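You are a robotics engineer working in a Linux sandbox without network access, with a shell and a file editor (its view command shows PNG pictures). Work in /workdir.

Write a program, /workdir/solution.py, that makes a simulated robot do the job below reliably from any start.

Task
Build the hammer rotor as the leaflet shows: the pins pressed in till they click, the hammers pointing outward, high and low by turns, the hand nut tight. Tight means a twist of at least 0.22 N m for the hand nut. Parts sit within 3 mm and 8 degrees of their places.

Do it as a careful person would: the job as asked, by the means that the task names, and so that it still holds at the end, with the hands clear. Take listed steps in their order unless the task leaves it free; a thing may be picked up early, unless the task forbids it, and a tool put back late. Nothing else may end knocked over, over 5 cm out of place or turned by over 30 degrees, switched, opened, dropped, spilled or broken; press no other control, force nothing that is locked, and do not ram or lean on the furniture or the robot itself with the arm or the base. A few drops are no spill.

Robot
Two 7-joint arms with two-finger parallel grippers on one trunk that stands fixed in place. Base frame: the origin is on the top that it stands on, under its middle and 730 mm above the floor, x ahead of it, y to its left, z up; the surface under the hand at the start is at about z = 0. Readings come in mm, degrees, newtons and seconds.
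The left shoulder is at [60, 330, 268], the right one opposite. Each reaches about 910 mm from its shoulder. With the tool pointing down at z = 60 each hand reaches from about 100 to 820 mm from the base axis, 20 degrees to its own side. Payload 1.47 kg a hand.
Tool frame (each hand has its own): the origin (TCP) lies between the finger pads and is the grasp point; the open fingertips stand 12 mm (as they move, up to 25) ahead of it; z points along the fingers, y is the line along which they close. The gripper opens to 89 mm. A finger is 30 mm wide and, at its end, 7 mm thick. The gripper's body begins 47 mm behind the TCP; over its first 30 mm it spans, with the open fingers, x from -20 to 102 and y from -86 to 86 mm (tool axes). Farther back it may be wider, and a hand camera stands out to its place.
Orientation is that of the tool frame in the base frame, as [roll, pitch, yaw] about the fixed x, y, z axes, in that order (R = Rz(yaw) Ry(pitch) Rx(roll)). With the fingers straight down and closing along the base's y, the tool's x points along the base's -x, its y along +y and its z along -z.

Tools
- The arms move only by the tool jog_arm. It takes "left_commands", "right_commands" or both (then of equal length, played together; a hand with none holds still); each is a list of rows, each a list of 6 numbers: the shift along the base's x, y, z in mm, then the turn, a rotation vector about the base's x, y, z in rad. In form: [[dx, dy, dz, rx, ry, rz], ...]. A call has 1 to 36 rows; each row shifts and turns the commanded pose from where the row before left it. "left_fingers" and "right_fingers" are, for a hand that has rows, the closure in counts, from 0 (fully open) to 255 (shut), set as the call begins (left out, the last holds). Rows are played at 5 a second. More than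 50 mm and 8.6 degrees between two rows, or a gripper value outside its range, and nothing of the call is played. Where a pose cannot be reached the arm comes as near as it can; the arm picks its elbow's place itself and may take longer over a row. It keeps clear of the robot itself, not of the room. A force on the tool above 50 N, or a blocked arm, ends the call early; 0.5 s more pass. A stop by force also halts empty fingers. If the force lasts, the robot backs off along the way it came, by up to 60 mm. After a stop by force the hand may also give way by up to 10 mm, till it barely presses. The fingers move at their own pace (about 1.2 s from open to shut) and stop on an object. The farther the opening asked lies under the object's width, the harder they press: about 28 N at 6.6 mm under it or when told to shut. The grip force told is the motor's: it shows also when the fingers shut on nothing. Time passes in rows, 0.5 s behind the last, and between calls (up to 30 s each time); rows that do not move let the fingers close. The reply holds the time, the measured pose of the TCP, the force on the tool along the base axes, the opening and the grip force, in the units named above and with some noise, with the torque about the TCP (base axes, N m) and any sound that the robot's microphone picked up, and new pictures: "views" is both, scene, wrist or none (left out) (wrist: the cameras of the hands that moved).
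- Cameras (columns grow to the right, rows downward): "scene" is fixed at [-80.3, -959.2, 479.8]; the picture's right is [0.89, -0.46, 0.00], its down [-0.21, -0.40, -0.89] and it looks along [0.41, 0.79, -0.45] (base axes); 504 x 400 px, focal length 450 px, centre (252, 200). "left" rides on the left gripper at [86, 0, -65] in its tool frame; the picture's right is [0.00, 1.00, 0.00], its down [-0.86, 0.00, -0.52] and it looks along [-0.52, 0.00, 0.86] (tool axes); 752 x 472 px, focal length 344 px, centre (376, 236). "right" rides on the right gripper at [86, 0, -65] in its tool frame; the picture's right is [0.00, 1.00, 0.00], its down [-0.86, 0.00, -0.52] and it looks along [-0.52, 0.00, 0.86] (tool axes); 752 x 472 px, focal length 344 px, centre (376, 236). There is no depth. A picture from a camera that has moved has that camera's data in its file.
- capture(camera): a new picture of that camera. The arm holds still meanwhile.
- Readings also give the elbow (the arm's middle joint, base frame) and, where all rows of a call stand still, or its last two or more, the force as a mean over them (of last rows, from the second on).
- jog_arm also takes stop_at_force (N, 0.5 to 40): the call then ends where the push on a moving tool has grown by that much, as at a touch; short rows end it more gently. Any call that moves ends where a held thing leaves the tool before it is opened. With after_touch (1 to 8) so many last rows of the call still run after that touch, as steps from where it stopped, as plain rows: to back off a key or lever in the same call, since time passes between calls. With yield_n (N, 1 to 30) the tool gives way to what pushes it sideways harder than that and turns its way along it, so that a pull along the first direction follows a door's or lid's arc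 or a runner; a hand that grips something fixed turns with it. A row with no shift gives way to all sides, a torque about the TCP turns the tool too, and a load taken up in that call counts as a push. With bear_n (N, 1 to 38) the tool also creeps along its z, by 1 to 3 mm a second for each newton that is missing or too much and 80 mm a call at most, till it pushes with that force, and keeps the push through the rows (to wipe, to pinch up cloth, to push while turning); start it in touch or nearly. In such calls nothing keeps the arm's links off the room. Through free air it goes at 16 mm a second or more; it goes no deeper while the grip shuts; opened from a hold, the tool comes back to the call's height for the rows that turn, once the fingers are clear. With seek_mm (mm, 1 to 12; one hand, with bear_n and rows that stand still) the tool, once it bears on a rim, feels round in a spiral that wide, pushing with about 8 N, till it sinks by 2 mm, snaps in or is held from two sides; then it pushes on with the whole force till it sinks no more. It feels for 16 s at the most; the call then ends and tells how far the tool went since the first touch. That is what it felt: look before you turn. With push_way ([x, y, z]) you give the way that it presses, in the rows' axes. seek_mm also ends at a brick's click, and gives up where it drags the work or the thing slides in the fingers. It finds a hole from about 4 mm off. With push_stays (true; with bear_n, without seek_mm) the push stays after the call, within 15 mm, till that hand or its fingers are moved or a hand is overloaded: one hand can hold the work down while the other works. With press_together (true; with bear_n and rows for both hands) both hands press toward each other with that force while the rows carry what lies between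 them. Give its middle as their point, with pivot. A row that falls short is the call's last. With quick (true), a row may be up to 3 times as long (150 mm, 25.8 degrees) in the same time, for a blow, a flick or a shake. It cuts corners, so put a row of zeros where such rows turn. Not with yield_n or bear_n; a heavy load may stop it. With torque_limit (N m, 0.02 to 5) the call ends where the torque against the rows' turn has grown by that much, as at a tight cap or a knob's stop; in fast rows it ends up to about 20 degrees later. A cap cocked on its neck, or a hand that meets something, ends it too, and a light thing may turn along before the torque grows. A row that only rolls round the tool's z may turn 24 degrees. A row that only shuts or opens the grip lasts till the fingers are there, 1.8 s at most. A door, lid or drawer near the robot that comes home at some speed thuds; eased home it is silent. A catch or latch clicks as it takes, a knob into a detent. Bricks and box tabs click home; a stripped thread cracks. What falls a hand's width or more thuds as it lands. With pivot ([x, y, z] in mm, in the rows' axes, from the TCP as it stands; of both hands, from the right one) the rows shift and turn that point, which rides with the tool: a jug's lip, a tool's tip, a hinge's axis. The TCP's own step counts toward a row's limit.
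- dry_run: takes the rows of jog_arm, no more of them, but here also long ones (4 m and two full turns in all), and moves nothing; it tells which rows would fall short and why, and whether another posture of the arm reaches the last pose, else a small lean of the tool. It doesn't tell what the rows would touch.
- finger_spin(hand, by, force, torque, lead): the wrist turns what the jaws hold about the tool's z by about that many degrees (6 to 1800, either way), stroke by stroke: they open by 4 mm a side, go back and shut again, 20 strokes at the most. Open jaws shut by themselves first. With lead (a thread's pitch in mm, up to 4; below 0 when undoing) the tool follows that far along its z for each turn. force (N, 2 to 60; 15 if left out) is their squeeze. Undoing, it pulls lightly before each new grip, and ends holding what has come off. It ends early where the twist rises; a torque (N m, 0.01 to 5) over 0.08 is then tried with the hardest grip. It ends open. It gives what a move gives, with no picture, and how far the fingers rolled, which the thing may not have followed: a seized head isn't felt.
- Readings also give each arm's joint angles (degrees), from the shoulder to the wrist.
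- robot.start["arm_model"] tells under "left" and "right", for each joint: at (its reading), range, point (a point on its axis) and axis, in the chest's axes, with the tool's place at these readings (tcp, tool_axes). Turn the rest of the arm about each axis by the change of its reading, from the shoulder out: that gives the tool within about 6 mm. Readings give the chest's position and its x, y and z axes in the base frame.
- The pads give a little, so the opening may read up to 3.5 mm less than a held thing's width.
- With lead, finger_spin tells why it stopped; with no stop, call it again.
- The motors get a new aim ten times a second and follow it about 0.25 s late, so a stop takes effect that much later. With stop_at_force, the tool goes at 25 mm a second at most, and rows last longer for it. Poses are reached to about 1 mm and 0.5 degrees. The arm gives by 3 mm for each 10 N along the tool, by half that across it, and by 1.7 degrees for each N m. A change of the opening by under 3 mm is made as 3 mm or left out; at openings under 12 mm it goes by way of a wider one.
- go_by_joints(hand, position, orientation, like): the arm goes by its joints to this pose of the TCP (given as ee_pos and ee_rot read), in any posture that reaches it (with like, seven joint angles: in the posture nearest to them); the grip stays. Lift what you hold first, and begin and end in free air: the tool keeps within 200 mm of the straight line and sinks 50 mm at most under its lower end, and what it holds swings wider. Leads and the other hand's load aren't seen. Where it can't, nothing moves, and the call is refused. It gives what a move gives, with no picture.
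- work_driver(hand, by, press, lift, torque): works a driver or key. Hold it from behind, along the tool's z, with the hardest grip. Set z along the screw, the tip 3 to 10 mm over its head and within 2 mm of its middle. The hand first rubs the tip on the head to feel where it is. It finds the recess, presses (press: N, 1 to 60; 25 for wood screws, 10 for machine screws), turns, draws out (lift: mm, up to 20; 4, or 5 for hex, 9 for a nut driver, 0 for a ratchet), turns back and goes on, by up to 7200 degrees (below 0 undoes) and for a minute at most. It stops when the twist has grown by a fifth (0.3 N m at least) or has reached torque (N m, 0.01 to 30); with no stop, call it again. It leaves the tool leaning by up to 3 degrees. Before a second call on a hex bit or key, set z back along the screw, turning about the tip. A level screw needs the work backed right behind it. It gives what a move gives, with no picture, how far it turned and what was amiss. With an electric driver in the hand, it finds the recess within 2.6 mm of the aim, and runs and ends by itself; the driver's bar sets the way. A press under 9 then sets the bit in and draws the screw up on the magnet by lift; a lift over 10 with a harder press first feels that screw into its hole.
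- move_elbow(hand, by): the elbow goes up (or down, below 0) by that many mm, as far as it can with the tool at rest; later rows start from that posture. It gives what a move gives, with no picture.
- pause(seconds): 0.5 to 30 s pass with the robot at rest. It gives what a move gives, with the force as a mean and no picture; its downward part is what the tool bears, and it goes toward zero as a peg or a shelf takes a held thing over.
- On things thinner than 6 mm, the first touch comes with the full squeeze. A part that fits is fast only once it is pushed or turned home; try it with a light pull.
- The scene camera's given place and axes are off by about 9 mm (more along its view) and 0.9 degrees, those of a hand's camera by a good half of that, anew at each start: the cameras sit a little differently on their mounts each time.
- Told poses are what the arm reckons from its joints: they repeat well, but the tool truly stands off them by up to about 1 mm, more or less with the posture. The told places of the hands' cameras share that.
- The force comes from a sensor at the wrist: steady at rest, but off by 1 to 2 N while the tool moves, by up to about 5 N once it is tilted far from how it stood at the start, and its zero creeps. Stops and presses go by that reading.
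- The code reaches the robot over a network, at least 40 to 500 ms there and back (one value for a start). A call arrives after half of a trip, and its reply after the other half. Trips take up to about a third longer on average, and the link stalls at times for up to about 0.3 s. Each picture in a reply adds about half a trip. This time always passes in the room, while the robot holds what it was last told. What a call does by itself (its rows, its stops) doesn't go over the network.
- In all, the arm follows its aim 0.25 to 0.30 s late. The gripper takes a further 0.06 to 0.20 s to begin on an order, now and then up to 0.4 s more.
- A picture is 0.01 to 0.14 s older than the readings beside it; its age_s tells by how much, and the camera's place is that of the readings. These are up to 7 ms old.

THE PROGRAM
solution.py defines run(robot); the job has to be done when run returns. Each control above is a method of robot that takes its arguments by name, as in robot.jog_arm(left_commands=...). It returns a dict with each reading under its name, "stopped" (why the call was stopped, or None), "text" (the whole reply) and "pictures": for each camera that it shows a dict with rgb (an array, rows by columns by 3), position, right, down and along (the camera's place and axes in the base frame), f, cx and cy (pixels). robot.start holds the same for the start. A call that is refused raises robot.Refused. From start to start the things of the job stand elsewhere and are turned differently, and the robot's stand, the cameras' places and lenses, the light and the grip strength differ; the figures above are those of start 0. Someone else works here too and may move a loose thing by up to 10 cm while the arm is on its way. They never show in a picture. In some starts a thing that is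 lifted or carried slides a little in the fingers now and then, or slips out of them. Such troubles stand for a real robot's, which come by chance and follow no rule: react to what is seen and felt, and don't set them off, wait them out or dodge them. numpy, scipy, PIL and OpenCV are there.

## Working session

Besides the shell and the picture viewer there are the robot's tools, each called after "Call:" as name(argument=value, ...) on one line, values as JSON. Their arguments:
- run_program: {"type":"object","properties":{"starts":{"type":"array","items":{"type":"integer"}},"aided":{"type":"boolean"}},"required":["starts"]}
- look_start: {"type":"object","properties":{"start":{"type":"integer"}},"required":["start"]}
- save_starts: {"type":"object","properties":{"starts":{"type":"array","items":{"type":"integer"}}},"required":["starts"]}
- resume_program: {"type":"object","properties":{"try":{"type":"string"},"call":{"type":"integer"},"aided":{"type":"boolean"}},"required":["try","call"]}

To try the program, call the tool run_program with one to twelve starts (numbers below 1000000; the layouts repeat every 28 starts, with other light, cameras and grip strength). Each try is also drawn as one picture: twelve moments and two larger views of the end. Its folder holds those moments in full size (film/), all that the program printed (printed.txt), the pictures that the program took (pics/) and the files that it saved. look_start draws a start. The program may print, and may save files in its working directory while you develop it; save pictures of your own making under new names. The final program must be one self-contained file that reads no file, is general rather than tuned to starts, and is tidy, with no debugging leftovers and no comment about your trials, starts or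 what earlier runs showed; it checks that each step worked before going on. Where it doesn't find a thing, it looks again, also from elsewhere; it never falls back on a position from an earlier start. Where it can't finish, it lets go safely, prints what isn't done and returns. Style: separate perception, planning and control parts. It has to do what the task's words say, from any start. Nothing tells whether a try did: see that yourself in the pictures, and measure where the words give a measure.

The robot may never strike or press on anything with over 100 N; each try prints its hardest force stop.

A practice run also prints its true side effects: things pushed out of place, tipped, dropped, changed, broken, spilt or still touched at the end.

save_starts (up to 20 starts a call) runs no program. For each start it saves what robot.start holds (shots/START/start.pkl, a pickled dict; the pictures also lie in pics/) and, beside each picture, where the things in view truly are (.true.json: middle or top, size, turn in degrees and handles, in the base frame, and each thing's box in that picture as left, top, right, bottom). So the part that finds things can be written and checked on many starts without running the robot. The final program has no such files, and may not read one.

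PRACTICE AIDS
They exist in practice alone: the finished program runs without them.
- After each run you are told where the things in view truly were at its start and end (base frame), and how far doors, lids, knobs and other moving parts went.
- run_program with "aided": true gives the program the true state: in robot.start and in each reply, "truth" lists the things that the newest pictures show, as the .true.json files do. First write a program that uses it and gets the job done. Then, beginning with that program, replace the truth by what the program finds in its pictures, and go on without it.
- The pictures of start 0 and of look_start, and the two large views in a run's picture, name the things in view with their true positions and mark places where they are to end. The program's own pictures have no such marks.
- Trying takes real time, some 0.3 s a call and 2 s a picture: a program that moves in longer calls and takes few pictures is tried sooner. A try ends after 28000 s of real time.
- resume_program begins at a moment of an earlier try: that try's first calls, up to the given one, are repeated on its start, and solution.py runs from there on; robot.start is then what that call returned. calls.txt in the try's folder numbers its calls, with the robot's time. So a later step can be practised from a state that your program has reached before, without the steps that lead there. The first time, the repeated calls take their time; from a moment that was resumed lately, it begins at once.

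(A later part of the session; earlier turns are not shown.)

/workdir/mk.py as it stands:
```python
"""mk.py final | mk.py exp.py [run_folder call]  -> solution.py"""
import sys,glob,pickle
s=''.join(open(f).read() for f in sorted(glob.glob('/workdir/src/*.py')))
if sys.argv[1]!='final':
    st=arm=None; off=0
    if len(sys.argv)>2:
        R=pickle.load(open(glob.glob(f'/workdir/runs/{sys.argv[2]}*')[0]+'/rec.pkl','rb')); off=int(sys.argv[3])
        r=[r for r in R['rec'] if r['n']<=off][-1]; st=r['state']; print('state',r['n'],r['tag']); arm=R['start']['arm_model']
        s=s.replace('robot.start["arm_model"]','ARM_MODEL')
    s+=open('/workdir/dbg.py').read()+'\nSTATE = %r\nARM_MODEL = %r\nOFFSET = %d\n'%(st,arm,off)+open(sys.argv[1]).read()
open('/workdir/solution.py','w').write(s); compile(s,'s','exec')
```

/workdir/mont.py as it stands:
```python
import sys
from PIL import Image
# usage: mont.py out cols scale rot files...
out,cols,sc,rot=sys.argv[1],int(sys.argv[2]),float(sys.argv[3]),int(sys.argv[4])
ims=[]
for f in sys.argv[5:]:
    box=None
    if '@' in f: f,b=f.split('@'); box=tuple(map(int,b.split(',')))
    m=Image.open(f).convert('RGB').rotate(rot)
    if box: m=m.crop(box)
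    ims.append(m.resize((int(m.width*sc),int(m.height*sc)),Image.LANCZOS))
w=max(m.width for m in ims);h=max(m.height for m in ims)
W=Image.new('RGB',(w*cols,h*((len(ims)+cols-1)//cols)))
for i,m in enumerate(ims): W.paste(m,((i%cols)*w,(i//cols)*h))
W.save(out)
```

```bash
cd /workdir && A=keep/049_start364; B=keep/049_start370; C=keep/049_start371; b=@176,60,576,400; python3 mont.py v/a.png 4 0.95 180 $A/195_right.png$b $A/207_right.png$b $A/281_right.png$b $B/384_left.png$b $B/392_left.png$b $B/469_left.png$b $C/546_right.png$b $C/570_right.png$b $C/779_left.png$b $C/791_left.png$b $C/860_right.png$b $C/871_right.png$b; sed -n 1,317p src/40_control.py
```

```text
# ======================================================================================
# Control: moving the hands, and the skills that work by touch
# ======================================================================================

TIGHT = 0.22


class Mishap(Exception):
    """A step did not go as meant; it may be tried again."""


class Hand:
    """One arm with its gripper and camera. aim is the commanded pose, pose the measured one."""

    def __init__(self, robot, side):
        self.robot, self.side = robot, side
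        chest = Pose(np.array(robot.start["chest position"]), np.array(robot.start["chest axes"]).T)
        self.kinematics = Kinematics(robot.start["arm_model"][side], chest)
        self.mount = Mount()
        self.load, self.load_width = None, 0.0
        self.parked = self.heard_click = False
        self.read(robot.start)
        self.aim = self.pose

    def read(self, reply):
        self.pose = Pose(np.array(reply[f"{self.side}_ee_pos"], float),
                         Rotation.from_euler("xyz", reply[f"{self.side}_ee_rot"], degrees=True).as_matrix())
        self.angles = np.array(reply[f"{self.side}_joint angles"])
        self.elbow = np.array(reply[f"{self.side}_elbow"])
        self.upward_force, self.twist = reply[f"{self.side}_force"][2], reply[f"{self.side}_torque"][2]
        self.opening = reply[f"{self.side}_grip_width"]
        self.grips = self.opening > 2 and reply[f"{self.side}_finger_force"] > 5
        self.stopped = reply["stopped"]
        self.heard_click |= any(sound in reply["text"].partition("heard:")[2] for sound in ("snap", "click"))
        if self.opening < 2:
            self.load = None

    def ask(self, control, **arguments):
        try:
            return getattr(self.robot, control)(**arguments)
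        except self.robot.Refused as refusal:
            raise Mishap(f"the robot refused a move: {refusal}") from refusal

    def jog(self, rows, opening=None, **options):
        if opening is not None:
            options[f"{self.side}_fingers"] = round(255 * (1 - min(max(opening / WIDEST, 0), 1)))
        reply = self.ask("jog_arm", **{f"{self.side}_commands": rows}, **options)
        self.read(reply)
        return reply

    def rows(self, poses):
        return [twist_between(a, b).tolist() for a, b in zip([self.aim] + poses, poses)]

    def play(self, poses, opening=None, strained=False, **options):
        """Moves through the poses, one a row; returns whether it got to their end without a stop.

        A strained hand holds on to something that bends the arm, so that its reading tells nothing of its aim.
        """
        self.parked = False
        for first in range(0, len(poses), 36):
            batch = poses[first:first + 36]
            way = unit(batch[-1].p - self.aim.p)
            self.jog(self.rows(batch), opening, **options)
            self.aim = batch[-1]
            if self.stopped:
                on_line = self.aim.shifted(way * (way @ (self.pose.p - self.aim.p)))
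                self.aim = self.pose if "the measured one" in self.stopped else on_line
            if "bear_n" in options:
                self.aim = self.pose if self.stopped else self.aim.at_height(self.pose.p[2])
            elif not strained and abs(self.upward_force) < 8:
                self.follow_reading(0.0 if self.stopped else 0.4)
            if self.stopped:
                return False
        return True

    def follow_reading(self, trust):
        """Draws the reckoned aim toward the measured pose, wholly where the arm fell short of it."""
        miss = twist_between(self.aim, self.pose)
        short = length(miss[:3]) > 3 or length(miss[3:]) > 0.03
        self.aim = self.aim.twisted(miss * (1.0 if short else trust))

    def can_play(self, poses, onward=()):
        """Asks the robot whether the arm can follow the poses, and go on to the onward ones."""
        sparse = poses[::-(len(poses) // (35 - len(onward)) + 1)][::-1] + list(onward)
        return "fall short" not in self.ask("dry_run", **{f"{self.side}_commands": self.rows(sparse)})["text"]

    def move(self, goal, step=25.0, **options):
        return self.play(line(self.aim, goal, step), **options)

    def feel_to(self, goal, force, speed=20.0):
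        """Moves until the push has grown by that force; returns whether it touched something."""
        return not self.move(goal, max(speed / 5, length(goal.p - self.aim.p) / 35), stop_at_force=force)

    def above(self, tool):
        return self.pose.p[2] - tool.p[2]

    def set_opening(self, opening):
        self.jog([[0.0] * 6], opening)

    def look(self):
        reply = self.jog([[0.0] * 6], views="wrist")
        return View(reply["pictures"][self.side], self.mount, self.pose, self.opening)

    def held(self):
        """The load in the base frame, as a list of one thing or none."""
        return [Thing(self.load.shape, self.pose @ self.load.pose)] if self.load else []

    def holds(self, *shapes):
        return bool(self.load) and self.load.shape in shapes

    def elbow_drift(self):
        """How far the elbow has drifted to a side and so lies lower than the plans assume."""
        return self.kinematics.elbow(self.pose)[2] - self.elbow[2]

    def raise_elbow(self):
        if (drift := self.elbow_drift()) > 70:
            with suppress(Mishap):
                self.read(self.ask("move_elbow", hand=self.side, by=float(drift - 10)))

    def go_by_joints(self, goal):
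        """Goes to a pose in free air, and into the posture that the plans assume."""
        self.read(self.ask("go_by_joints", hand=self.side, position=goal.p.tolist(),
                           orientation=Rotation.from_matrix(goal.R).as_euler("xyz", degrees=True).tolist(),
                           like=self.kinematics.solve(goal)[0].tolist()))
        self.aim = goal
        self.follow_reading(0.3)


class Crew:
    """Both hands. One works at a time, on planned routes, while the other rests out of its way."""

    def __init__(self, robot):
        self.hands = [Hand(robot, side) for side in ("right", "left")]
        self.world = World([hand.kinematics.shoulder for hand in self.hands])

    def nearest_first(self, point):
        return sorted(self.hands, key=lambda hand: hand.kinematics.radius(point) + 80 * hand.parked)

    def unwind(self, hand):
        """Lifts the hand over everything and brings its arm into the resting posture."""
        rest = rest_pose(hand.kinematics)
        hand.move(hand.aim.at_height(rest.p[2]))
        with suppress(Mishap):
            hand.go_by_joints(rest)
            hand.parked = True

    def playable_route(self, hand, goal, opening, onward):
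        shape = hand_shape(hand.opening if opening is None else opening, hand.load)
        ways = routes(self.world, hand.kinematics, hand.aim, goal, shape)
        return next((poses for poses in ways if hand.can_play(poses, onward)), None)

    def travel(self, hand, goal, opening=None, onward=()):
        """Takes the hand to the goal; False if there is no way there, or on to the onward poses."""
        hand.raise_elbow()
        if hand.elbow_drift() > 130 and not hand.load:
            self.unwind(hand)
        poses = self.playable_route(hand, goal, opening, onward)
        if poses is None and not hand.parked and not hand.load:
            self.unwind(hand)
            poses = self.playable_route(hand, goal, opening, onward)
        if poses and (not hand.play(poses, opening) or length(hand.pose.p - goal.p) > 5):
            raise Mishap(f"the {hand.side} arm did not arrive: {hand.stopped or 'it fell short'}")
        return bool(poses)

    def park(self, hand):
        if not hand.parked and not self.travel(hand, rest_pose(hand.kinematics)):
            raise Mishap(f"the {hand.side} arm has no way to its resting place")
        hand.parked = True

    def go(self, hand, goal, opening=None, onward=()):
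        """Like travel, once the other arm is out of the way."""
        for other in self.hands:
            if other is not hand:
                self.park(other)
        return self.travel(hand, goal, opening, onward)

    def look_from(self, hand, poses):
        """A view from each of the poses that the arm can get to."""
        return [hand.look() for pose in poses if self.go(hand, pose, None if hand.load else 0)]


def reach_in(hand, tool):
    """Feels its way to a tool pose with the fingers open."""
    if hand.feel_to(tool, 6):
        if length(hand.pose.p - tool.p) > 2.5:
            raise Mishap("the fingers met something on their way in")
        hand.move(hand.aim.raised(FLOOR_ROOM))


def close_on(hand, width):
    """Closes the fingers on a thing of that width."""
    opening = hand.opening
    hand.set_opening(0)
    if not width - 3.5 < (found := hand.opening) < width + 2:
        hand.set_opening(opening)
        raise Mishap(f"the fingers closed to {found:.0f} mm instead of {width:.0f} mm")


def release(hand, back):
    """Opens the fingers a little and draws them back along the tool by so far."""
    hand.load = None
    hand.set_opening(max(hand.opening, hand.load_width) + 10)
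    hand.move(drawn_back(hand.aim, back), 15)


def back_off(hand):
    """Lets go of anything but a load, and lifts the hand clear of the work."""
    if hand.grips and not hand.load:
        hand.set_opening(hand.opening + 10)
    if hand.pose.p[2] < (height := overhead(hand_shape(hand.opening, hand.load), hand.pose)):
        hand.feel_to(hand.aim.at_height(height), 15, 25)


def touch_down(hand, tool, force):
    """Lowers the load to a tool pose until it touches, the last bit gently; a spacer slides that bit by itself."""
    if hand.holds(SHORT, LONG):
        hand.feel_to(tool.raised(1.5), force, 12)
    elif hand.above(tool) < 4 or not hand.feel_to(tool.raised(3), force, 12):
        hand.feel_to(tool.raised(-6), force, 6)


def peck(hand, tool, entry):
    """Tries the places round a tool pose, one by one, until the load passes the entry so far above it."""
    for shift in circle(2.5, 6)[0]:
        hand.move(hand.aim.at_height(tool.p[2] + entry + 4))
        hand.move(tool.shifted(shift).raised(entry + 4))
        touch_down(hand, tool.shifted(shift), 5)
        if not hand.load or hand.heard_click or hand.above(tool) < entry - 3:
            return


def lower_onto(hand, tool, entry, enough, aside=0.0):
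    """Lowers the load past an entry so far above, and aside of, the tool pose.

    Returns whether it has clicked or rests near enough to that pose.
    """
    def sticks_above(height):
        return hand.load and not hand.heard_click and hand.above(tool) > height

    hand.heard_click = False
    may_pivot = tool.tilt > 30 or hand.holds(SHORT, LONG, WASHER)
    if hand.feel_to(tool.shifted(aside).raised(entry + 5), 6, 25) and sticks_above(entry + 8):
        return False
    if sticks_above(0):
        touch_down(hand, tool, 5 if may_pivot else 7)
    if may_pivot and sticks_above(max(enough, entry - 4)):
        peck(hand, tool, entry)
    elif sticks_above(min(enough, 2.5)):
        touch_down(hand, tool, 10)
        if sticks_above(max(enough, entry - 4)):
            hand.play([hand.aim] * 2, bear_n=8, seek_mm=4, push_way=[0, 0, -1])
    if sticks_above(enough) and hand.above(tool) < entry - 3:
        touch_down(hand, hand.aim.at_height(tool.p[2]), 9)
    return hand.heard_click or (hand.above(tool) < enough and bool(hand.stopped or hand.above(tool) > -4.5))


def twist_in(hand, centre, ends, forces):
    """Bears on a pin with each force until it clicks; turning it to and fro keeps it from jamming."""
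    turns = [0, 0, *ends, 0]
    angles = [0, 0] + [angle for a, b in zip(turns, turns[1:])
                       for angle in np.linspace(a, b, int(abs(b - a) / 5) + 2)[1:]]
    for force in forces:
        if not hand.heard_click:
            hand.play([turned(hand.aim, centre, angle) for angle in angles], bear_n=force, push_way=[0, 0, -1])


def screwed(tool, angle):
    """The tool pose after a clockwise turn that follows the nut's thread."""
    return tool @ upright(0, 0, NUT_PITCH * angle / 360, angle)


def turn_tight(hand, tool, idle_force, idle_twist):
    """Turns a nut that resists in small steps, bearing on it to keep the hub still; returns the twist withstood."""
    twists, withstood, depth = [], 0.0, 0.0
    for angle in range(3, 49, 3):
        missing = 3 + angle / 8 - (hand.upward_force - idle_force)
        depth = min(depth + np.clip(missing / 4, -0.5, 1.0), 5.0)
        poses = [tool @ upright(0, 0, depth, step) for step in (angle - 1.5, angle, angle, angle)]
        if not hand.play(poses, strained=True):
            break
        twists.append(hand.twist - idle_twist)
        if len(twists) >= 3:
            withstood = max(withstood, np.median(twists[-3:]))
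            if withstood > 1.4 * TIGHT or (len(twists) > 4 and withstood < 0.35 * TIGHT):
                break
    return withstood


def screw_down(hand, stroke, travel):
    """Runs the nut between the open fingers down by up to so far, stroke by stroke; returns the twist withstood."""
    def rolls(tool, first, last):
        return [screwed(tool, angle) for angle in np.linspace(first, last, math.ceil(abs(last - first) / 22) + 1)]

    tool = hand.aim
    end, resists, twists = tool.p[2] - travel, False, [0.0]
    while True:
        idle = hand.upward_force, hand.twist
        close_on(hand, GRIPS[NUT][0])
        if resists:
            twist = turn_tight(hand, tool, *idle)
            angle, resists = wrap(tool.yaw - hand.aim.yaw), twist > 0.5 * TIGHT
            twists += [twist] * int(resists)
        else:
            angle, wrist = stroke, hand.angles[6]
            if not hand.play(rolls(tool, 0, stroke), strained=True, torque_limit=0.5 * TIGHT):
                rolled = abs(hand.angles[6] - wrist)
                angle = rolled + wrap(tool.yaw - hand.pose.yaw - rolled)
            resists = bool(hand.stopped) or hand.twist - idle[1] > 0.5 * TIGHT
        hand.set_opening(GRIPS[NUT][0] + 10)
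        tool = tool.raised(-NUT_PITCH * max(angle, 20) / 360)
        if max(twists) > 1.3 * TIGHT or len(twists) > 3 or tool.p[2] < end:
            return max(twists)
        if not hand.play([pose.at_height(tool.p[2]) for pose in rolls(tool, angle, 0)], strained=True):
            raise Mishap(f"the hand was stopped at the nut: {hand.stopped}")
```

View /workdir/v/a.png

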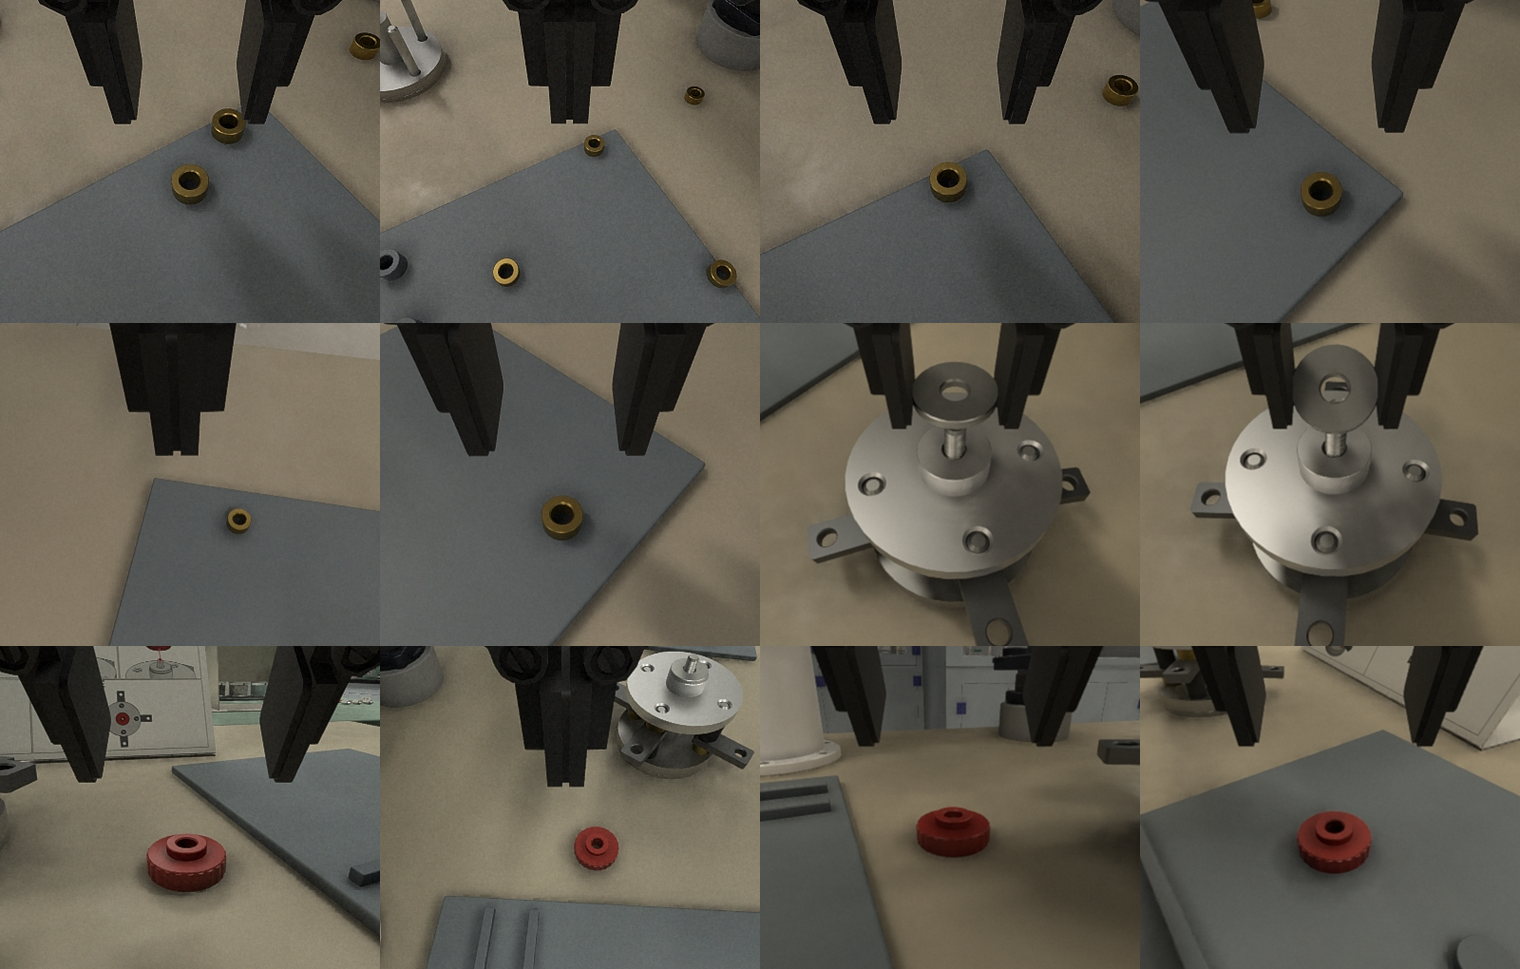

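```bash
cd /workdir && cp -r src src_bak13 && python3 mk.py final && python3 lint.py; cp solution.py solution_050.txt; diff solution_049.txt solution.py
```

```text
undefined set()
unused []
long [] blank3 0 lines 2666
1084c1084
<     heights, fits = set(support_heights(pose.out(shape.surface), blockers)), []
---
>     heights, fits = set(support_heights([pose.p, *pose.out(shape.surface)], blockers)), []
```

Call:
run_program(starts=[372,373,374,375,376,377,378,379,380,381,382,383])

```text
start 372: the program ran to its end; ended at 1182 s after 564 calls; force stops 0; side effects: none; picture: runs/051_start372/film.png
truly, at the start (base frame, mm): rotor hub middle [374.0, -124.0, 53.0], turned -58.0 degrees; short spacer middle [226.0, 125.0, 13.0], turned -92.0 degrees; mill hammer middle [280.0, -379.0, 19.0], turned 4.0 degrees; long spacer middle [500.0, 234.0, 23.0], turned 20.0 degrees; long spacer middle [517.0, 297.0, 10.0], turned -9.0 degrees; mill hammer middle [284.0, -434.0, 19.0], turned 2.0 degrees; short spacer middle [301.0, 266.0, 13.0], turned -143.0 degrees; short spacer middle [206.0, 85.0, 9.0], turned -80.0 degrees; mill hammer middle [288.0, -490.0, 19.0], turned 3.0 degrees; long spacer middle [400.0, 146.0, 23.0], turned 97.0 degrees; long spacer middle [513.0, 194.0, 23.0], turned -72.0 degrees; mill hammer middle [293.0, -546.0, 19.0], turned 6.0 degrees; rotor disc middle [390.0, -345.0, 20.0], turned -68.0 degrees; rotor washer middle [401.0, -524.0, 17.0], turned -86.0 degrees; hammer pin middle [450.0, 234.0, 43.0], turned -90.0 degrees; hammer pin middle [450.0, 178.0, 43.0], turned -90.0 degrees
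truly, at the end (base frame, mm): rotor hub middle [374.0, -123.0, 53.0], turned -58.0 degrees; mill hammer middle [341.0, -73.0, 32.0], turned -55.0 degrees; long spacer middle [352.0, -87.0, 51.0], turned 5.0 degrees; long spacer middle [396.0, -159.0, 51.0], turned -56.0 degrees; mill hammer middle [406.0, -173.0, 32.0], turned -56.0 degrees; short spacer middle [409.0, -101.0, 61.0], turned -93.0 degrees; short spacer middle [338.0, -145.0, 61.0], turned -175.0 degrees; mill hammer middle [424.0, -91.0, 52.0], turned 33.0 degrees; long spacer middle [409.0, -101.0, 33.0], turned 56.0 degrees; long spacer middle [338.0, -145.0, 33.0], turned -129.0 degrees; mill hammer middle [322.0, -154.0, 52.0], turned 32.0 degrees; short spacer middle [396.0, -158.0, 23.0], turned 71.0 degrees; rotor disc middle [374.0, -123.0, 79.0], turned -58.0 degrees; rotor washer middle [373.0, -123.0, 93.0], turned -13.0 degrees; hammer pin middle [396.0, -159.0, 41.0], turned -131.0 degrees; hammer pin middle [338.0, -145.0, 41.0], turned 152.0 degrees
rotor disc: the right arm did not arrive: stopped in row 4 (right hand): the held thing left the tool; the commanded pose is now the measured one
The hand nut withstood 0.32 N m.
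The rotor is built.

start 373: the program ran to its end; ended at 1248 s after 577 calls; force stops 0; side effects: none; picture: runs/051_start373/film.png
truly, at the start (base frame, mm): rotor hub middle [351.0, -129.0, 53.0], turned -114.0 degrees; short spacer middle [218.0, 146.0, 13.0], turned -72.0 degrees; mill hammer middle [260.0, -359.0, 19.0], turned -2.0 degrees; long spacer middle [320.0, 227.0, 23.0], turned 119.0 degrees; long spacer middle [514.0, 166.0, 23.0], turned 161.0 degrees; mill hammer middle [258.0, -415.0, 19.0], turned -5.0 degrees; short spacer middle [282.0, 20.0, 5.0], turned 1.0 degrees; short spacer middle [252.0, 211.0, 13.0], turned 88.0 degrees; mill hammer middle [256.0, -471.0, 19.0], turned -4.0 degrees; long spacer middle [447.0, 8.0, 10.0], turned 0.0 degrees; long spacer middle [512.0, 240.0, 23.0], turned -91.0 degrees; mill hammer middle [253.0, -526.0, 19.0], turned 0.0 degrees; short spacer middle [217.0, 20.0, 9.0], turned -158.0 degrees; rotor disc middle [412.0, -353.0, 20.0], turned 62.0 degrees; rotor washer middle [364.0, -517.0, 17.0], turned -92.0 degrees; hammer pin middle [450.0, 234.0, 43.0], turned -90.0 degrees
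truly, at the end (base frame, mm): rotor hub middle [351.0, -128.0, 53.0], turned -114.0 degrees; short spacer middle [313.0, -111.0, 23.0], turned 162.0 degrees; mill hammer middle [297.0, -103.0, 32.0], turned 151.0 degrees; long spacer middle [334.0, -166.0, 33.0], turned 46.0 degrees; long spacer middle [368.0, -90.0, 33.0], turned -129.0 degrees; mill hammer middle [406.0, -151.0, 32.0], turned 159.0 degrees; short spacer middle [333.0, -166.0, 61.0], turned -144.0 degrees; short spacer middle [389.0, -145.0, 23.0], turned 83.0 degrees; mill hammer middle [376.0, -73.0, 52.0], turned 66.0 degrees; long spacer middle [389.0, -145.0, 52.0], turned -13.0 degrees; long spacer middle [312.0, -111.0, 51.0], turned 90.0 degrees; mill hammer middle [326.0, -183.0, 52.0], turned 65.0 degrees; short spacer middle [368.0, -90.0, 61.0], turned -8.0 degrees; rotor disc middle [351.0, -128.0, 79.0], turned 156.0 degrees; rotor washer middle [350.0, -128.0, 93.0], turned -37.0 degrees; hammer pin middle [389.0, -145.0, 41.0], turned -118.0 degrees
rotor disc: the right arm did not arrive: stopped in row 10 (right hand): the held thing left the tool; the commanded pose is now the measured one
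The hand nut withstood 0.34 N m.
The rotor is built.

start 374: the program ran to its end; ended at 1946 s after 1089 calls; force stops 0; side effects: none; picture: runs/051_start374/film.png
truly, at the start (base frame, mm): rotor hub middle [378.0, -123.0, 53.0], turned -67.0 degrees; short spacer middle [217.0, 185.0, 13.0], turned 19.0 degrees; mill hammer middle [219.0, -397.0, 19.0], turned 10.0 degrees; long spacer middle [330.0, 231.0, 23.0], turned -120.0 degrees; long spacer middle [495.0, 74.0, 23.0], turned -11.0 degrees; mill hammer middle [229.0, -452.0, 19.0], turned 7.0 degrees; short spacer middle [291.0, 47.0, 13.0], turned 37.0 degrees; short spacer middle [209.0, 68.0, 10.0], turned 130.0 degrees; mill hammer middle [239.0, -507.0, 19.0], turned 9.0 degrees; long spacer middle [412.0, 247.0, 23.0], turned -164.0 degrees; long spacer middle [407.0, 185.0, 23.0], turned 67.0 degrees; mill hammer middle [249.0, -563.0, 19.0], turned 12.0 degrees; short spacer middle [277.0, 228.0, 13.0], turned 16.0 degrees; rotor disc middle [340.0, -399.0, 20.0], turned 111.0 degrees; rotor washer middle [355.0, -529.0, 17.0], turned -80.0 degrees; hammer pin middle [450.0, 234.0, 43.0], turned -90.0 degrees
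truly, at the end (base frame, mm): rotor hub middle [378.0, -122.0, 53.0], turned -67.0 degrees; mill hammer middle [356.0, -67.0, 32.0], turned 112.0 degrees; long spacer middle [362.0, -83.0, 51.0], turned -12.0 degrees; long spacer middle [417.0, -106.0, 33.0], turned -29.0 degrees; mill hammer middle [323.0, -146.0, 52.0], turned -157.0 degrees; short spacer middle [340.0, -138.0, 61.0], turned -120.0 degrees; mill hammer middle [401.0, -177.0, 32.0], turned -67.0 degrees; long spacer middle [395.0, -161.0, 51.0], turned 143.0 degrees; long spacer middle [339.0, -138.0, 33.0], turned -2.0 degrees; mill hammer middle [434.0, -99.0, 52.0], turned 22.0 degrees; short spacer middle [417.0, -106.0, 61.0], turned -33.0 degrees; rotor disc middle [379.0, -122.0, 79.0], turned 113.0 degrees; rotor washer middle [378.0, -122.0, 93.0], turned -32.0 degrees; hammer pin middle [339.0, -138.0, 41.0], turned 144.0 degrees; hammer pin middle [394.0, -161.0, 41.0], turned -113.0 degrees; hammer pin middle [362.0, -83.0, 41.0], turned -38.0 degrees
pin 3: the left arm did not arrive: stopped in row 14 (left hand): the held thing left the tool; the commanded pose is now the measured one
pin 4: it does not go onto its seat
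lower spacer 2: the short spacer did not come up in the fingers
lower spacer 3: the left arm did not arrive: stopped in row 15 (left hand): the held thing left the tool; the commanded pose is now the measured one
hammer 4: the right arm did not arrive: stopped in row 8 (right hand): the held thing left the tool; the commanded pose is now the measured one
upper spacer 1: the left arm did not arrive: stopped in row 7 (left hand): the held thing left the tool; the commanded pose is now the measured one
rotor disc: the rotor disc did not come up in the fingers
The hand nut withstood 0.40 N m.
The rotor is built.

start 375: the program ran to its end; ended at 1134 s after 467 calls; force stops 0; side effects: none; picture: runs/051_start375/film.png
truly, at the start (base frame, mm): rotor hub middle [340.0, -94.0, 53.0], turned -13.0 degrees; short spacer middle [69.0, 81.0, 5.0], turned -77.0 degrees; mill hammer middle [256.0, -384.0, 19.0], turned 8.0 degrees; long spacer middle [320.0, 241.0, 23.0], turned 143.0 degrees; long spacer middle [402.0, 281.0, 10.0], turned 175.0 degrees; mill hammer middle [265.0, -439.0, 19.0], turned 6.0 degrees; short spacer middle [233.0, 115.0, 13.0], turned 33.0 degrees; short spacer middle [289.0, 156.0, 13.0], turned 82.0 degrees; mill hammer middle [273.0, -495.0, 19.0], turned 7.0 degrees; long spacer middle [519.0, 27.0, 23.0], turned 70.0 degrees; long spacer middle [482.0, 209.0, 23.0], turned 102.0 degrees; mill hammer middle [281.0, -550.0, 19.0], turned 10.0 degrees; short spacer middle [184.0, 89.0, 5.0], turned -161.0 degrees; rotor disc middle [385.0, -343.0, 20.0], turned -52.0 degrees; rotor washer middle [388.0, -520.0, 17.0], turned -82.0 degrees; hammer pin middle [450.0, 220.0, 43.0], turned -86.0 degrees
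truly, at the end (base frame, mm): rotor hub middle [340.0, -92.0, 53.0], turned -18.0 degrees; short spacer middle [327.0, -132.0, 61.0], turned 130.0 degrees; mill hammer middle [284.0, -72.0, 32.0], turned 157.0 degrees; long spacer middle [300.0, -78.0, 51.0], turned -9.0 degrees; long spacer middle [380.0, -105.0, 51.0], turned 100.0 degrees; mill hammer middle [397.0, -110.0, 32.0], turned -15.0 degrees; short spacer middle [301.0, -79.0, 23.0], turned -110.0 degrees; short spacer middle [354.0, -52.0, 61.0], turned 91.0 degrees; mill hammer middle [360.0, -35.0, 52.0], turned 71.0 degrees; long spacer middle [353.0, -52.0, 33.0], turned -177.0 degrees; long spacer middle [327.0, -132.0, 33.0], turned 36.0 degrees; mill hammer middle [320.0, -149.0, 52.0], turned 69.0 degrees; short spacer middle [379.0, -105.0, 23.0], turned -127.0 degrees; rotor disc middle [341.0, -92.0, 79.0], turned -19.0 degrees; rotor washer middle [340.0, -92.0, 93.0], turned -39.0 degrees; hammer pin middle [327.0, -132.0, 41.0], turned -163.0 degrees
The hand nut withstood 0.42 N m.
The rotor is built.

start 376: the program ran to its end; ended at 2302 s after 1176 calls; force stops 0; side effects: none; picture: runs/051_start376/film.png
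truly, at the start (base frame, mm): rotor hub middle [409.0, -74.0, 53.0], turned -96.0 degrees; short spacer middle [219.0, 318.0, 13.0], turned 36.0 degrees; long spacer middle [411.0, 207.0, 23.0], turned 80.0 degrees; long spacer middle [512.0, 301.0, 23.0], turned -1.0 degrees; short spacer middle [277.0, 156.0, 13.0], turned 131.0 degrees; short spacer middle [288.0, 297.0, 13.0], turned 67.0 degrees; long spacer middle [482.0, 401.0, 10.0], turned 179.0 degrees; long spacer middle [513.0, 167.0, 23.0], turned 38.0 degrees; short spacer middle [209.0, 360.0, 10.0], turned 117.0 degrees; rotor disc middle [393.0, -236.0, 20.0], turned -101.0 degrees; rotor washer middle [363.0, -420.0, 17.0], turned -78.0 degrees; hammer pin middle [450.0, 334.0, 43.0], turned -90.0 degrees; hammer pin middle [450.0, 278.0, 43.0], turned -90.0 degrees; hammer pin middle [450.0, 222.0, 43.0], turned -90.0 degrees; hammer pin middle [450.0, 166.0, 43.0], turned -90.0 degrees; hand nut middle [429.0, -452.0, 16.0], turned 10.0 degrees
truly, at the end (base frame, mm): rotor hub middle [409.0, -74.0, 53.0], turned -96.0 degrees; short spacer middle [415.0, -31.0, 63.0], turned 28.0 degrees; mill hammer middle [350.0, -66.0, 31.0], turned 171.0 degrees; long spacer middle [405.0, -116.0, 33.0], turned -10.0 degrees; long spacer middle [367.0, -69.0, 54.0], turned -167.0 degrees; mill hammer middle [469.0, -82.0, 31.0], turned -8.0 degrees; short spacer middle [368.0, -69.0, 23.0], turned 1.0 degrees; short spacer middle [451.0, -79.0, 23.0], turned 36.0 degrees; mill hammer middle [418.0, -14.0, 51.0], turned 82.0 degrees; long spacer middle [451.0, -80.0, 54.0], turned 177.0 degrees; long spacer middle [414.0, -32.0, 33.0], turned 90.0 degrees; mill hammer middle [402.0, -135.0, 50.0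], turned 82.0 degrees; short spacer middle [326.0, 212.0, 13.0], turned 113.0 degrees; rotor disc middle [393.0, -236.0, 20.0], turned -101.0 degrees; rotor washer middle [363.0, -420.0, 17.0], turned -78.0 degrees; hammer pin middle [405.0, -117.0, 41.0], turned 178.0 degrees
pin 1: it is not to be seen on its seat
pin 4: the left arm did not arrive: stopped in row 16 (left hand): the held thing left the tool; the commanded pose is now the measured one
lower spacer 4: the left arm did not arrive: stopped in row 6 (left hand): the held thing left the tool; the commanded pose is now the measured one
upper spacer 3: a short spacer had to be pushed into the open
upper spacer 3: a short spacer had to be pushed into the open
upper spacer 3: a short spacer had to be pushed into the open
upper spacer 3: a short spacer had to be pushed into the open
upper spacer 3: a short spacer had to be pushed into the open
upper spacer 3: a short spacer had to be pushed into the open
upper spacer 3: a short spacer had to be pushed into the open
upper spacer 3: the left arm did not arrive: stopped in row 7 (left hand): the held thing left the tool; the commanded pose is now the measured one
Gave up at: upper spacer 3
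Not done: upper spacer 3 is not on the rotor
Not done: rotor disc is not on the rotor
Not done: washer is not on the rotor
Not done: hand nut is not on the rotor
Not done: the hand nut is not tight

start 377: the program ran to its end; ended at 1238 s after 578 calls; force stops 0; side effects: none; picture: runs/051_start377/film.png
truly, at the start (base frame, mm): rotor hub middle [444.0, -95.0, 53.0], turned 149.0 degrees; mill hammer middle [289.0, -267.0, 19.0], turned -13.0 degrees; long spacer middle [398.0, 331.0, 23.0], turned 99.0 degrees; long spacer middle [401.0, 154.0, 23.0], turned 112.0 degrees; mill hammer middle [276.0, -322.0, 19.0], turned -16.0 degrees; short spacer middle [298.0, 117.0, 10.0], turned -5.0 degrees; mill hammer middle [264.0, -377.0, 19.0], turned -14.0 degrees; long spacer middle [509.0, 258.0, 23.0], turned -170.0 degrees; long spacer middle [386.0, 264.0, 23.0], turned 42.0 degrees; mill hammer middle [252.0, -431.0, 19.0], turned -11.0 degrees; rotor disc middle [441.0, -322.0, 20.0], turned 4.0 degrees; rotor washer middle [362.0, -442.0, 17.0], turned -103.0 degrees; hammer pin middle [450.0, 334.0, 43.0], turned -90.0 degrees; hammer pin middle [450.0, 278.0, 43.0], turned -90.0 degrees; hammer pin middle [450.0, 222.0, 43.0], turned -90.0 degrees; hammer pin middle [450.0, 166.0, 43.0], turned -90.0 degrees
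truly, at the end (base frame, mm): rotor hub middle [443.0, -96.0, 53.0], turned 145.0 degrees; short spacer middle [478.0, -120.0, 23.0], turned 160.0 degrees; mill hammer middle [394.0, -62.0, 32.0], turned -35.0 degrees; long spacer middle [478.0, -121.0, 51.0], turned 49.0 degrees; long spacer middle [468.0, -62.0, 33.0], turned 101.0 degrees; mill hammer middle [492.0, -132.0, 32.0], turned 142.0 degrees; short spacer middle [419.0, -131.0, 61.0], turned -178.0 degrees; short spacer middle [409.0, -73.0, 23.0], turned 53.0 degrees; mill hammer middle [479.0, -48.0, 52.0], turned 52.0 degrees; long spacer middle [420.0, -131.0, 33.0], turned 88.0 degrees; long spacer middle [409.0, -73.0, 51.0], turned -123.0 degrees; mill hammer middle [409.0, -146.0, 52.0], turned 56.0 degrees; rotor disc middle [444.0, -97.0, 79.0], turned 55.0 degrees; rotor washer middle [443.0, -96.0, 93.0], turned 65.0 degrees; hammer pin middle [478.0, -120.0, 41.0], turned -128.0 degrees; hammer pin middle [419.0, -131.0, 41.0], turned 172.0 degrees
lower spacer 2: the short spacer is not where it was
The hand nut withstood 0.32 N m.
The rotor is built.

start 378: the program ran to its end; ended at 1370 s after 735 calls; force stops 0; side effects: none; picture: runs/051_start378/film.png
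truly, at the start (base frame, mm): rotor hub middle [440.0, -74.0, 53.0], turned 45.0 degrees; short spacer middle [236.0, 296.0, 13.0], turned -78.0 degrees; mill hammer middle [271.0, -267.0, 19.0], turned 1.0 degrees; long spacer middle [343.0, 203.0, 23.0], turned 45.0 degrees; long spacer middle [545.0, 143.0, 10.0], turned -89.0 degrees; mill hammer middle [272.0, -323.0, 19.0], turned -2.0 degrees; short spacer middle [208.0, 251.0, 10.0], turned 70.0 degrees; short spacer middle [126.0, 140.0, 5.0], turned 165.0 degrees; mill hammer middle [273.0, -379.0, 19.0], turned -1.0 degrees; long spacer middle [378.0, 402.0, 10.0], turned -4.0 degrees; long spacer middle [402.0, 168.0, 23.0], turned -144.0 degrees; mill hammer middle [274.0, -435.0, 19.0], turned 3.0 degrees; short spacer middle [306.0, 376.0, 10.0], turned -115.0 degrees; rotor disc middle [438.0, -257.0, 20.0], turned 130.0 degrees; rotor washer middle [384.0, -419.0, 17.0], turned -89.0 degrees; hammer pin middle [450.0, 334.0, 43.0], turned -90.0 degrees
truly, at the end (base frame, mm): rotor hub middle [439.0, -74.0, 53.0], turned 44.0 degrees; short spacer middle [467.0, -104.0, 23.0], turned -178.0 degrees; mill hammer middle [397.0, -31.0, 32.0], turned -44.0 degrees; long spacer middle [409.0, -103.0, 33.0], turned -45.0 degrees; long spacer middle [410.0, -43.0, 51.0], turned -9.0 degrees; mill hammer middle [480.0, -117.0, 32.0], turned 132.0 degrees; short spacer middle [409.0, -103.0, 61.0], turned -35.0 degrees; mill hammer middle [482.0, -31.0, 52.0], turned 45.0 degrees; long spacer middle [468.0, -104.0, 51.0], turned 2.0 degrees; mill hammer middle [396.0, -116.0, 52.0], turned 46.0 degrees; rotor disc middle [439.0, -73.0, 79.0], turned 134.0 degrees; rotor washer middle [438.0, -74.0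, 93.0], turned -27.0 degrees; hammer pin middle [408.0, -103.0, 41.0], turned 158.0 degrees; hammer pin middle [410.0, -43.0, 41.0], turned 99.0 degrees; hand nut middle [439.0, -74.0, 103.0], turned 79.0 degrees
lower spacer 1: the left arm did not arrive: stopped in row 9 (left hand): the held thing left the tool; the commanded pose is now the measured one
hammer 2: the hammer did not come up in the fingers
hand nut: the hand nut did not come up in the fingers
The hand nut withstood 0.34 N m.
The rotor is built.

start 379: the program ran to its end; ended at 1119 s after 580 calls; force stops 0; side effects: none; picture: runs/051_start379/film.png
truly, at the start (base frame, mm): rotor hub middle [379.0, -170.0, 53.0], turned -38.0 degrees; short spacer middle [225.0, 256.0, 13.0], turned -8.0 degrees; mill hammer middle [284.0, -333.0, 19.0], turned -8.0 degrees; long spacer middle [496.0, 233.0, 23.0], turned -26.0 degrees; long spacer middle [538.0, 67.0, 10.0], turned -91.0 degrees; mill hammer middle [275.0, -388.0, 19.0], turned -11.0 degrees; short spacer middle [180.0, 122.0, 5.0], turned 15.0 degrees; short spacer middle [283.0, 257.0, 13.0], turned 93.0 degrees; mill hammer middle [267.0, -444.0, 19.0], turned -10.0 degrees; long spacer middle [360.0, 214.0, 23.0], turned 165.0 degrees; long spacer middle [326.0, 257.0, 23.0], turned -137.0 degrees; mill hammer middle [259.0, -499.0, 19.0], turned -6.0 degrees; short spacer middle [118.0, 186.0, 5.0], turned -94.0 degrees; rotor disc middle [437.0, -339.0, 20.0], turned 25.0 degrees; rotor washer middle [370.0, -501.0, 17.0], turned -98.0 degrees; hammer pin middle [450.0, 234.0, 43.0], turned -90.0 degrees
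truly, at the end (base frame, mm): rotor hub middle [378.0, -169.0, 53.0], turned -42.0 degrees; mill hammer middle [334.0, -129.0, 32.0], turned -42.0 degrees; long spacer middle [350.0, -200.0, 33.0], turned -130.0 degrees; long spacer middle [410.0, -197.0, 51.0], turned 156.0 degrees; mill hammer middle [423.0, -209.0, 32.0], turned 138.0 degrees; short spacer middle [409.0, -197.0, 23.0], turned 36.0 degrees; mill hammer middle [418.0, -124.0, 52.0], turned 50.0 degrees; mill hammer middle [338.0, -214.0, 52.0], turned 49.0 degrees; short spacer middle [350.0, -200.0, 61.0], turned -135.0 degrees; rotor disc middle [378.0, -169.0, 79.0], turned 48.0 degrees; rotor washer middle [377.0, -170.0, 93.0], turned -79.0 degrees; hand nut middle [378.0, -169.0, 103.0], turned -76.0 degrees; hammer board middle [361.0, -429.0, 8.0], turned -98.0 degrees
lower spacer 2: the right arm did not arrive: stopped in row 12 (right hand): the held thing left the tool; the commanded pose is now the measured one
The hand nut withstood 0.43 N m.
The rotor is built.

start 380: the program ran to its end; ended at 1116 s after 540 calls; force stops 0; side effects: none; picture: runs/051_start380/film.png
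truly, at the start (base frame, mm): rotor hub middle [350.0, -272.0, 53.0], turned -104.0 degrees; mill hammer middle [237.0, -489.0, 19.0], turned 0.0 degrees; long spacer middle [346.0, -67.0, 23.0], turned -84.0 degrees; long spacer middle [351.0, 168.0, 23.0], turned -66.0 degrees; mill hammer middle [237.0, -545.0, 19.0], turned -3.0 degrees; short spacer middle [299.0, 101.0, 13.0], turned -115.0 degrees; mill hammer middle [237.0, -601.0, 19.0], turned -2.0 degrees; long spacer middle [541.0, 152.0, 10.0], turned 87.0 degrees; long spacer middle [505.0, 24.0, 23.0], turned 48.0 degrees; mill hammer middle [237.0, -657.0, 19.0], turned 2.0 degrees; rotor disc middle [362.0, -534.0, 20.0], turned 58.0 degrees; rotor washer middle [347.0, -643.0, 17.0], turned -90.0 degrees; hammer pin middle [450.0, 134.0, 43.0], turned -90.0 degrees; hammer pin middle [450.0, 78.0, 43.0], turned -90.0 degrees; hammer pin middle [450.0, 22.0, 43.0], turned -90.0 degrees; hammer pin middle [450.0, -34.0, 43.0], turned -90.0 degrees
truly, at the end (base frame, mm): rotor hub middle [350.0, -272.0, 53.0], turned -106.0 degrees; short spacer middle [390.0, -283.0, 23.0], turned -164.0 degrees; mill hammer middle [292.0, -255.0, 32.0], turned -17.0 degrees; mill hammer middle [407.0, -288.0, 32.0], turned -16.0 degrees; short spacer middle [310.0, -260.0, 23.0], turned 80.0 degrees; long spacer middle [390.0, -284.0, 51.0], turned 79.0 degrees; long spacer middle [338.0, -312.0, 33.0], turned -87.0 degrees; mill hammer middle [332.0, -330.0, 52.0], turned 73.0 degrees; short spacer middle [338.0, -312.0, 61.0], turned 143.0 degrees; rotor disc middle [350.0, -272.0, 79.0], turned 73.0 degrees; rotor washer middle [349.0, -272.0, 93.0], turned -37.0 degrees; hammer pin middle [390.0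, -284.0, 41.0], turned -138.0 degrees; hammer pin middle [338.0, -312.0, 41.0], turned 132.0 degrees; hammer pin middle [309.0, -260.0, 41.0], turned 6.0 degrees; hand nut middle [350.0, -272.0, 103.0], turned -2.0 degrees; hammer board middle [327.0, -573.0, 8.0], turned -90.0 degrees
upper spacer 1: the fingers closed to 0 mm instead of 20 mm
The hand nut withstood 0.31 N m.
The rotor is built.

start 381: the program ran to its end; ended at 837 s after 432 calls; force stops 0; side effects: none; picture: runs/051_start381/film.png
truly, at the start (base frame, mm): rotor hub middle [419.0, -51.0, 53.0], turned -7.0 degrees; short spacer middle [206.0, 153.0, 13.0], turned 100.0 degrees; mill hammer middle [260.0, -233.0, 19.0], turned -2.0 degrees; long spacer middle [448.0, 123.0, 23.0], turned 47.0 degrees; long spacer middle [361.0, 203.0, 23.0], turned 65.0 degrees; mill hammer middle [258.0, -289.0, 19.0], turned -5.0 degrees; short spacer middle [259.0, 192.0, 13.0], turned -60.0 degrees; short spacer middle [208.0, 207.0, 13.0], turned -166.0 degrees; mill hammer middle [256.0, -345.0, 19.0], turned -4.0 degrees; long spacer middle [364.0, 338.0, 23.0], turned -25.0 degrees; long spacer middle [472.0, 191.0, 23.0], turned -14.0 degrees; mill hammer middle [254.0, -401.0, 19.0], turned 0.0 degrees; short spacer middle [210.0, 281.0, 13.0], turned 168.0 degrees; rotor disc middle [434.0, -220.0, 20.0], turned -29.0 degrees; rotor washer middle [364.0, -391.0, 17.0], turned -92.0 degrees; hammer pin middle [415.0, 305.0, 43.0], turned -90.0 degrees
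truly, at the end (base frame, mm): rotor hub middle [419.0, -52.0, 53.0], turned -7.0 degrees; short spacer middle [460.0, -58.0, 23.0], turned 125.0 degrees; mill hammer middle [360.0, -46.0, 32.0], turned -6.0 degrees; long spacer middle [424.0, -11.0, 33.0], turned 142.0 degrees; long spacer middle [377.0, -48.0, 51.0], turned -88.0 degrees; mill hammer middle [479.0, -60.0, 32.0], turned -7.0 degrees; short spacer middle [378.0, -48.0, 23.0], turned 165.0 degrees; mill hammer middle [426.0, 7.0, 52.0], turned 85.0 degrees; long spacer middle [461.0, -58.0, 51.0], turned -48.0 degrees; long spacer middle [414.0, -94.0, 33.0], turned -76.0 degrees; mill hammer middle [411.0, -112.0, 52.0], turned -99.0 degrees; short spacer middle [414.0, -94.0, 61.0], turned -3.0 degrees; rotor disc middle [419.0, -53.0, 79.0], turned -6.0 degrees; rotor washer middle [419.0, -53.0, 93.0], turned -39.0 degrees; hammer pin middle [461.0, -58.0, 41.0], turned -99.0 degrees; hammer pin middle [414.0, -94.0, 41.0], turned -159.0 degrees
The hand nut withstood 0.32 N m.
The rotor is built.

start 382: the program ran to its end; ended at 1043 s after 552 calls; force stops 0; side effects: none; picture: runs/051_start382/film.png
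truly, at the start (base frame, mm): rotor hub middle [448.0, -25.0, 53.0], turned 123.0 degrees; short spacer middle [307.0, 125.0, 10.0], turned -178.0 degrees; mill hammer middle [252.0, -270.0, 19.0], turned 1.0 degrees; long spacer middle [494.0, 105.0, 10.0], turned -180.0 degrees; long spacer middle [345.0, 205.0, 23.0], turned -24.0 degrees; mill hammer middle [254.0, -326.0, 19.0], turned -1.0 degrees; short spacer middle [287.0, 434.0, 5.0], turned 95.0 degrees; short spacer middle [209.0, 319.0, 10.0], turned 23.0 degrees; mill hammer middle [255.0, -381.0, 19.0], turned 0.0 degrees; long spacer middle [426.0, 111.0, 10.0], turned 2.0 degrees; long spacer middle [494.0, 320.0, 23.0], turned -61.0 degrees; mill hammer middle [257.0, -437.0, 19.0], turned 3.0 degrees; short spacer middle [225.0, 161.0, 13.0], turned -54.0 degrees; rotor disc middle [440.0, -250.0, 20.0], turned -108.0 degrees; rotor washer middle [366.0, -421.0, 17.0], turned -89.0 degrees; hammer pin middle [450.0, 334.0, 43.0], turned -90.0 degrees
truly, at the end (base frame, mm): rotor hub middle [352.0, -14.0, 53.0], turned 124.0 degrees; mill hammer middle [319.0, 35.0, 32.0], turned 125.0 degrees; long spacer middle [376.0, -49.0, 51.0], turned -97.0 degrees; mill hammer middle [386.0, -64.0, 32.0], turned -56.0 degrees; short spacer middle [376.0, -49.0, 23.0], turned 21.0 degrees; short spacer middle [318.0, -38.0, 61.0], turned -116.0 degrees; mill hammer middle [402.0, 19.0, 52.0], turned 35.0 degrees; long spacer middle [329.0, 20.0, 51.0], turned -119.0 degrees; long spacer middle [318.0, -38.0, 33.0], turned 168.0 degrees; mill hammer middle [303.0, -49.0, 52.0], turned 35.0 degrees; short spacer middle [329.0, 20.0, 23.0], turned -62.0 degrees; rotor disc middle [353.0, -15.0,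 79.0], turned -55.0 degrees; rotor washer middle [352.0, -15.0, 93.0], turned -39.0 degrees; hammer pin middle [376.0, -49.0, 41.0], turned -133.0 degrees; hammer pin middle [318.0, -38.0, 41.0], turned 151.0 degrees; hammer pin middle [329.0, 20.0, 41.0], turned -1.0 degrees
The hand nut withstood 0.31 N m.
The rotor is built.

start 383: the program ran to its end; ended at 1562 s after 878 calls; force stops 0; side effects: none; picture: runs/051_start383/film.png
truly, at the start (base frame, mm): rotor hub middle [410.0, -100.0, 53.0], turned -107.0 degrees; mill hammer middle [230.0, -272.0, 19.0], turned 1.0 degrees; long spacer middle [460.0, 104.0, 10.0], turned 2.0 degrees; long spacer middle [489.0, 216.0, 10.0], turned -85.0 degrees; mill hammer middle [232.0, -328.0, 19.0], turned -2.0 degrees; mill hammer middle [233.0, -384.0, 19.0], turned 0.0 degrees; long spacer middle [451.0, 397.0, 10.0], turned 2.0 degrees; long spacer middle [438.0, 288.0, 23.0], turned 168.0 degrees; mill hammer middle [234.0, -440.0, 19.0], turned 3.0 degrees; rotor disc middle [407.0, -265.0, 20.0], turned 35.0 degrees; rotor washer middle [344.0, -423.0, 17.0], turned -89.0 degrees; hammer pin middle [400.0, 334.0, 43.0], turned -90.0 degrees; hammer pin middle [400.0, 278.0, 43.0], turned -90.0 degrees; hammer pin middle [400.0, 222.0, 43.0], turned -90.0 degrees; hammer pin middle [400.0, 166.0, 43.0], turned -90.0 degrees; hand nut middle [426.0, -449.0, 16.0], turned -116.0 degrees
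truly, at the end (base frame, mm): rotor hub middle [410.0, -101.0, 53.0], turned -111.0 degrees; short spacer middle [372.0, -87.0, 23.0], turned -44.0 degrees; mill hammer middle [355.0, -80.0, 32.0], turned 157.0 degrees; long spacer middle [395.0, -140.0, 33.0], turned -102.0 degrees; long spacer middle [371.0, -86.0, 51.0], turned -20.0 degrees; mill hammer middle [466.0, -122.0, 32.0], turned -19.0 degrees; short spacer middle [395.0, -141.0, 61.0], turned -108.0 degrees; short spacer middle [425.0, -62.0, 61.0], turned 27.0 degrees; mill hammer middle [431.0, -45.0, 52.0], turned 71.0 degrees; long spacer middle [450.0, -116.0, 51.0], turned 64.0 degrees; long spacer middle [425.0, -62.0, 33.0], turned -128.0 degrees; mill hammer middle [389.0, -158.0, 52.0], turned -112.0 degrees; short spacer middle [450.0, -116.0, 23.0], turned 113.0 degrees; rotor disc middle [411.0, -102.0, 79.0], turned 69.0 degrees; rotor washer middle [411.0, -102.0, 93.0], turned -47.0 degrees; hammer pin middle [450.0, -116.0, 41.0], turned -119.0 degrees
lower spacer 2: the fingers closed to 0 mm instead of 20 mm
lower spacer 4: the right arm did not arrive: stopped in row 10 (right hand): the held thing left the tool; the commanded pose is now the measured one
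hammer 1: the right arm did not arrive: stopped in row 4 (right hand): the held thing left the tool; the commanded pose is now the measured one
upper spacer 3: the right arm did not arrive: stopped in row 12 (right hand): the held thing left the tool; the commanded pose is now the measured one
The hand nut withstood 0.42 N m.
The rotor is built.
```

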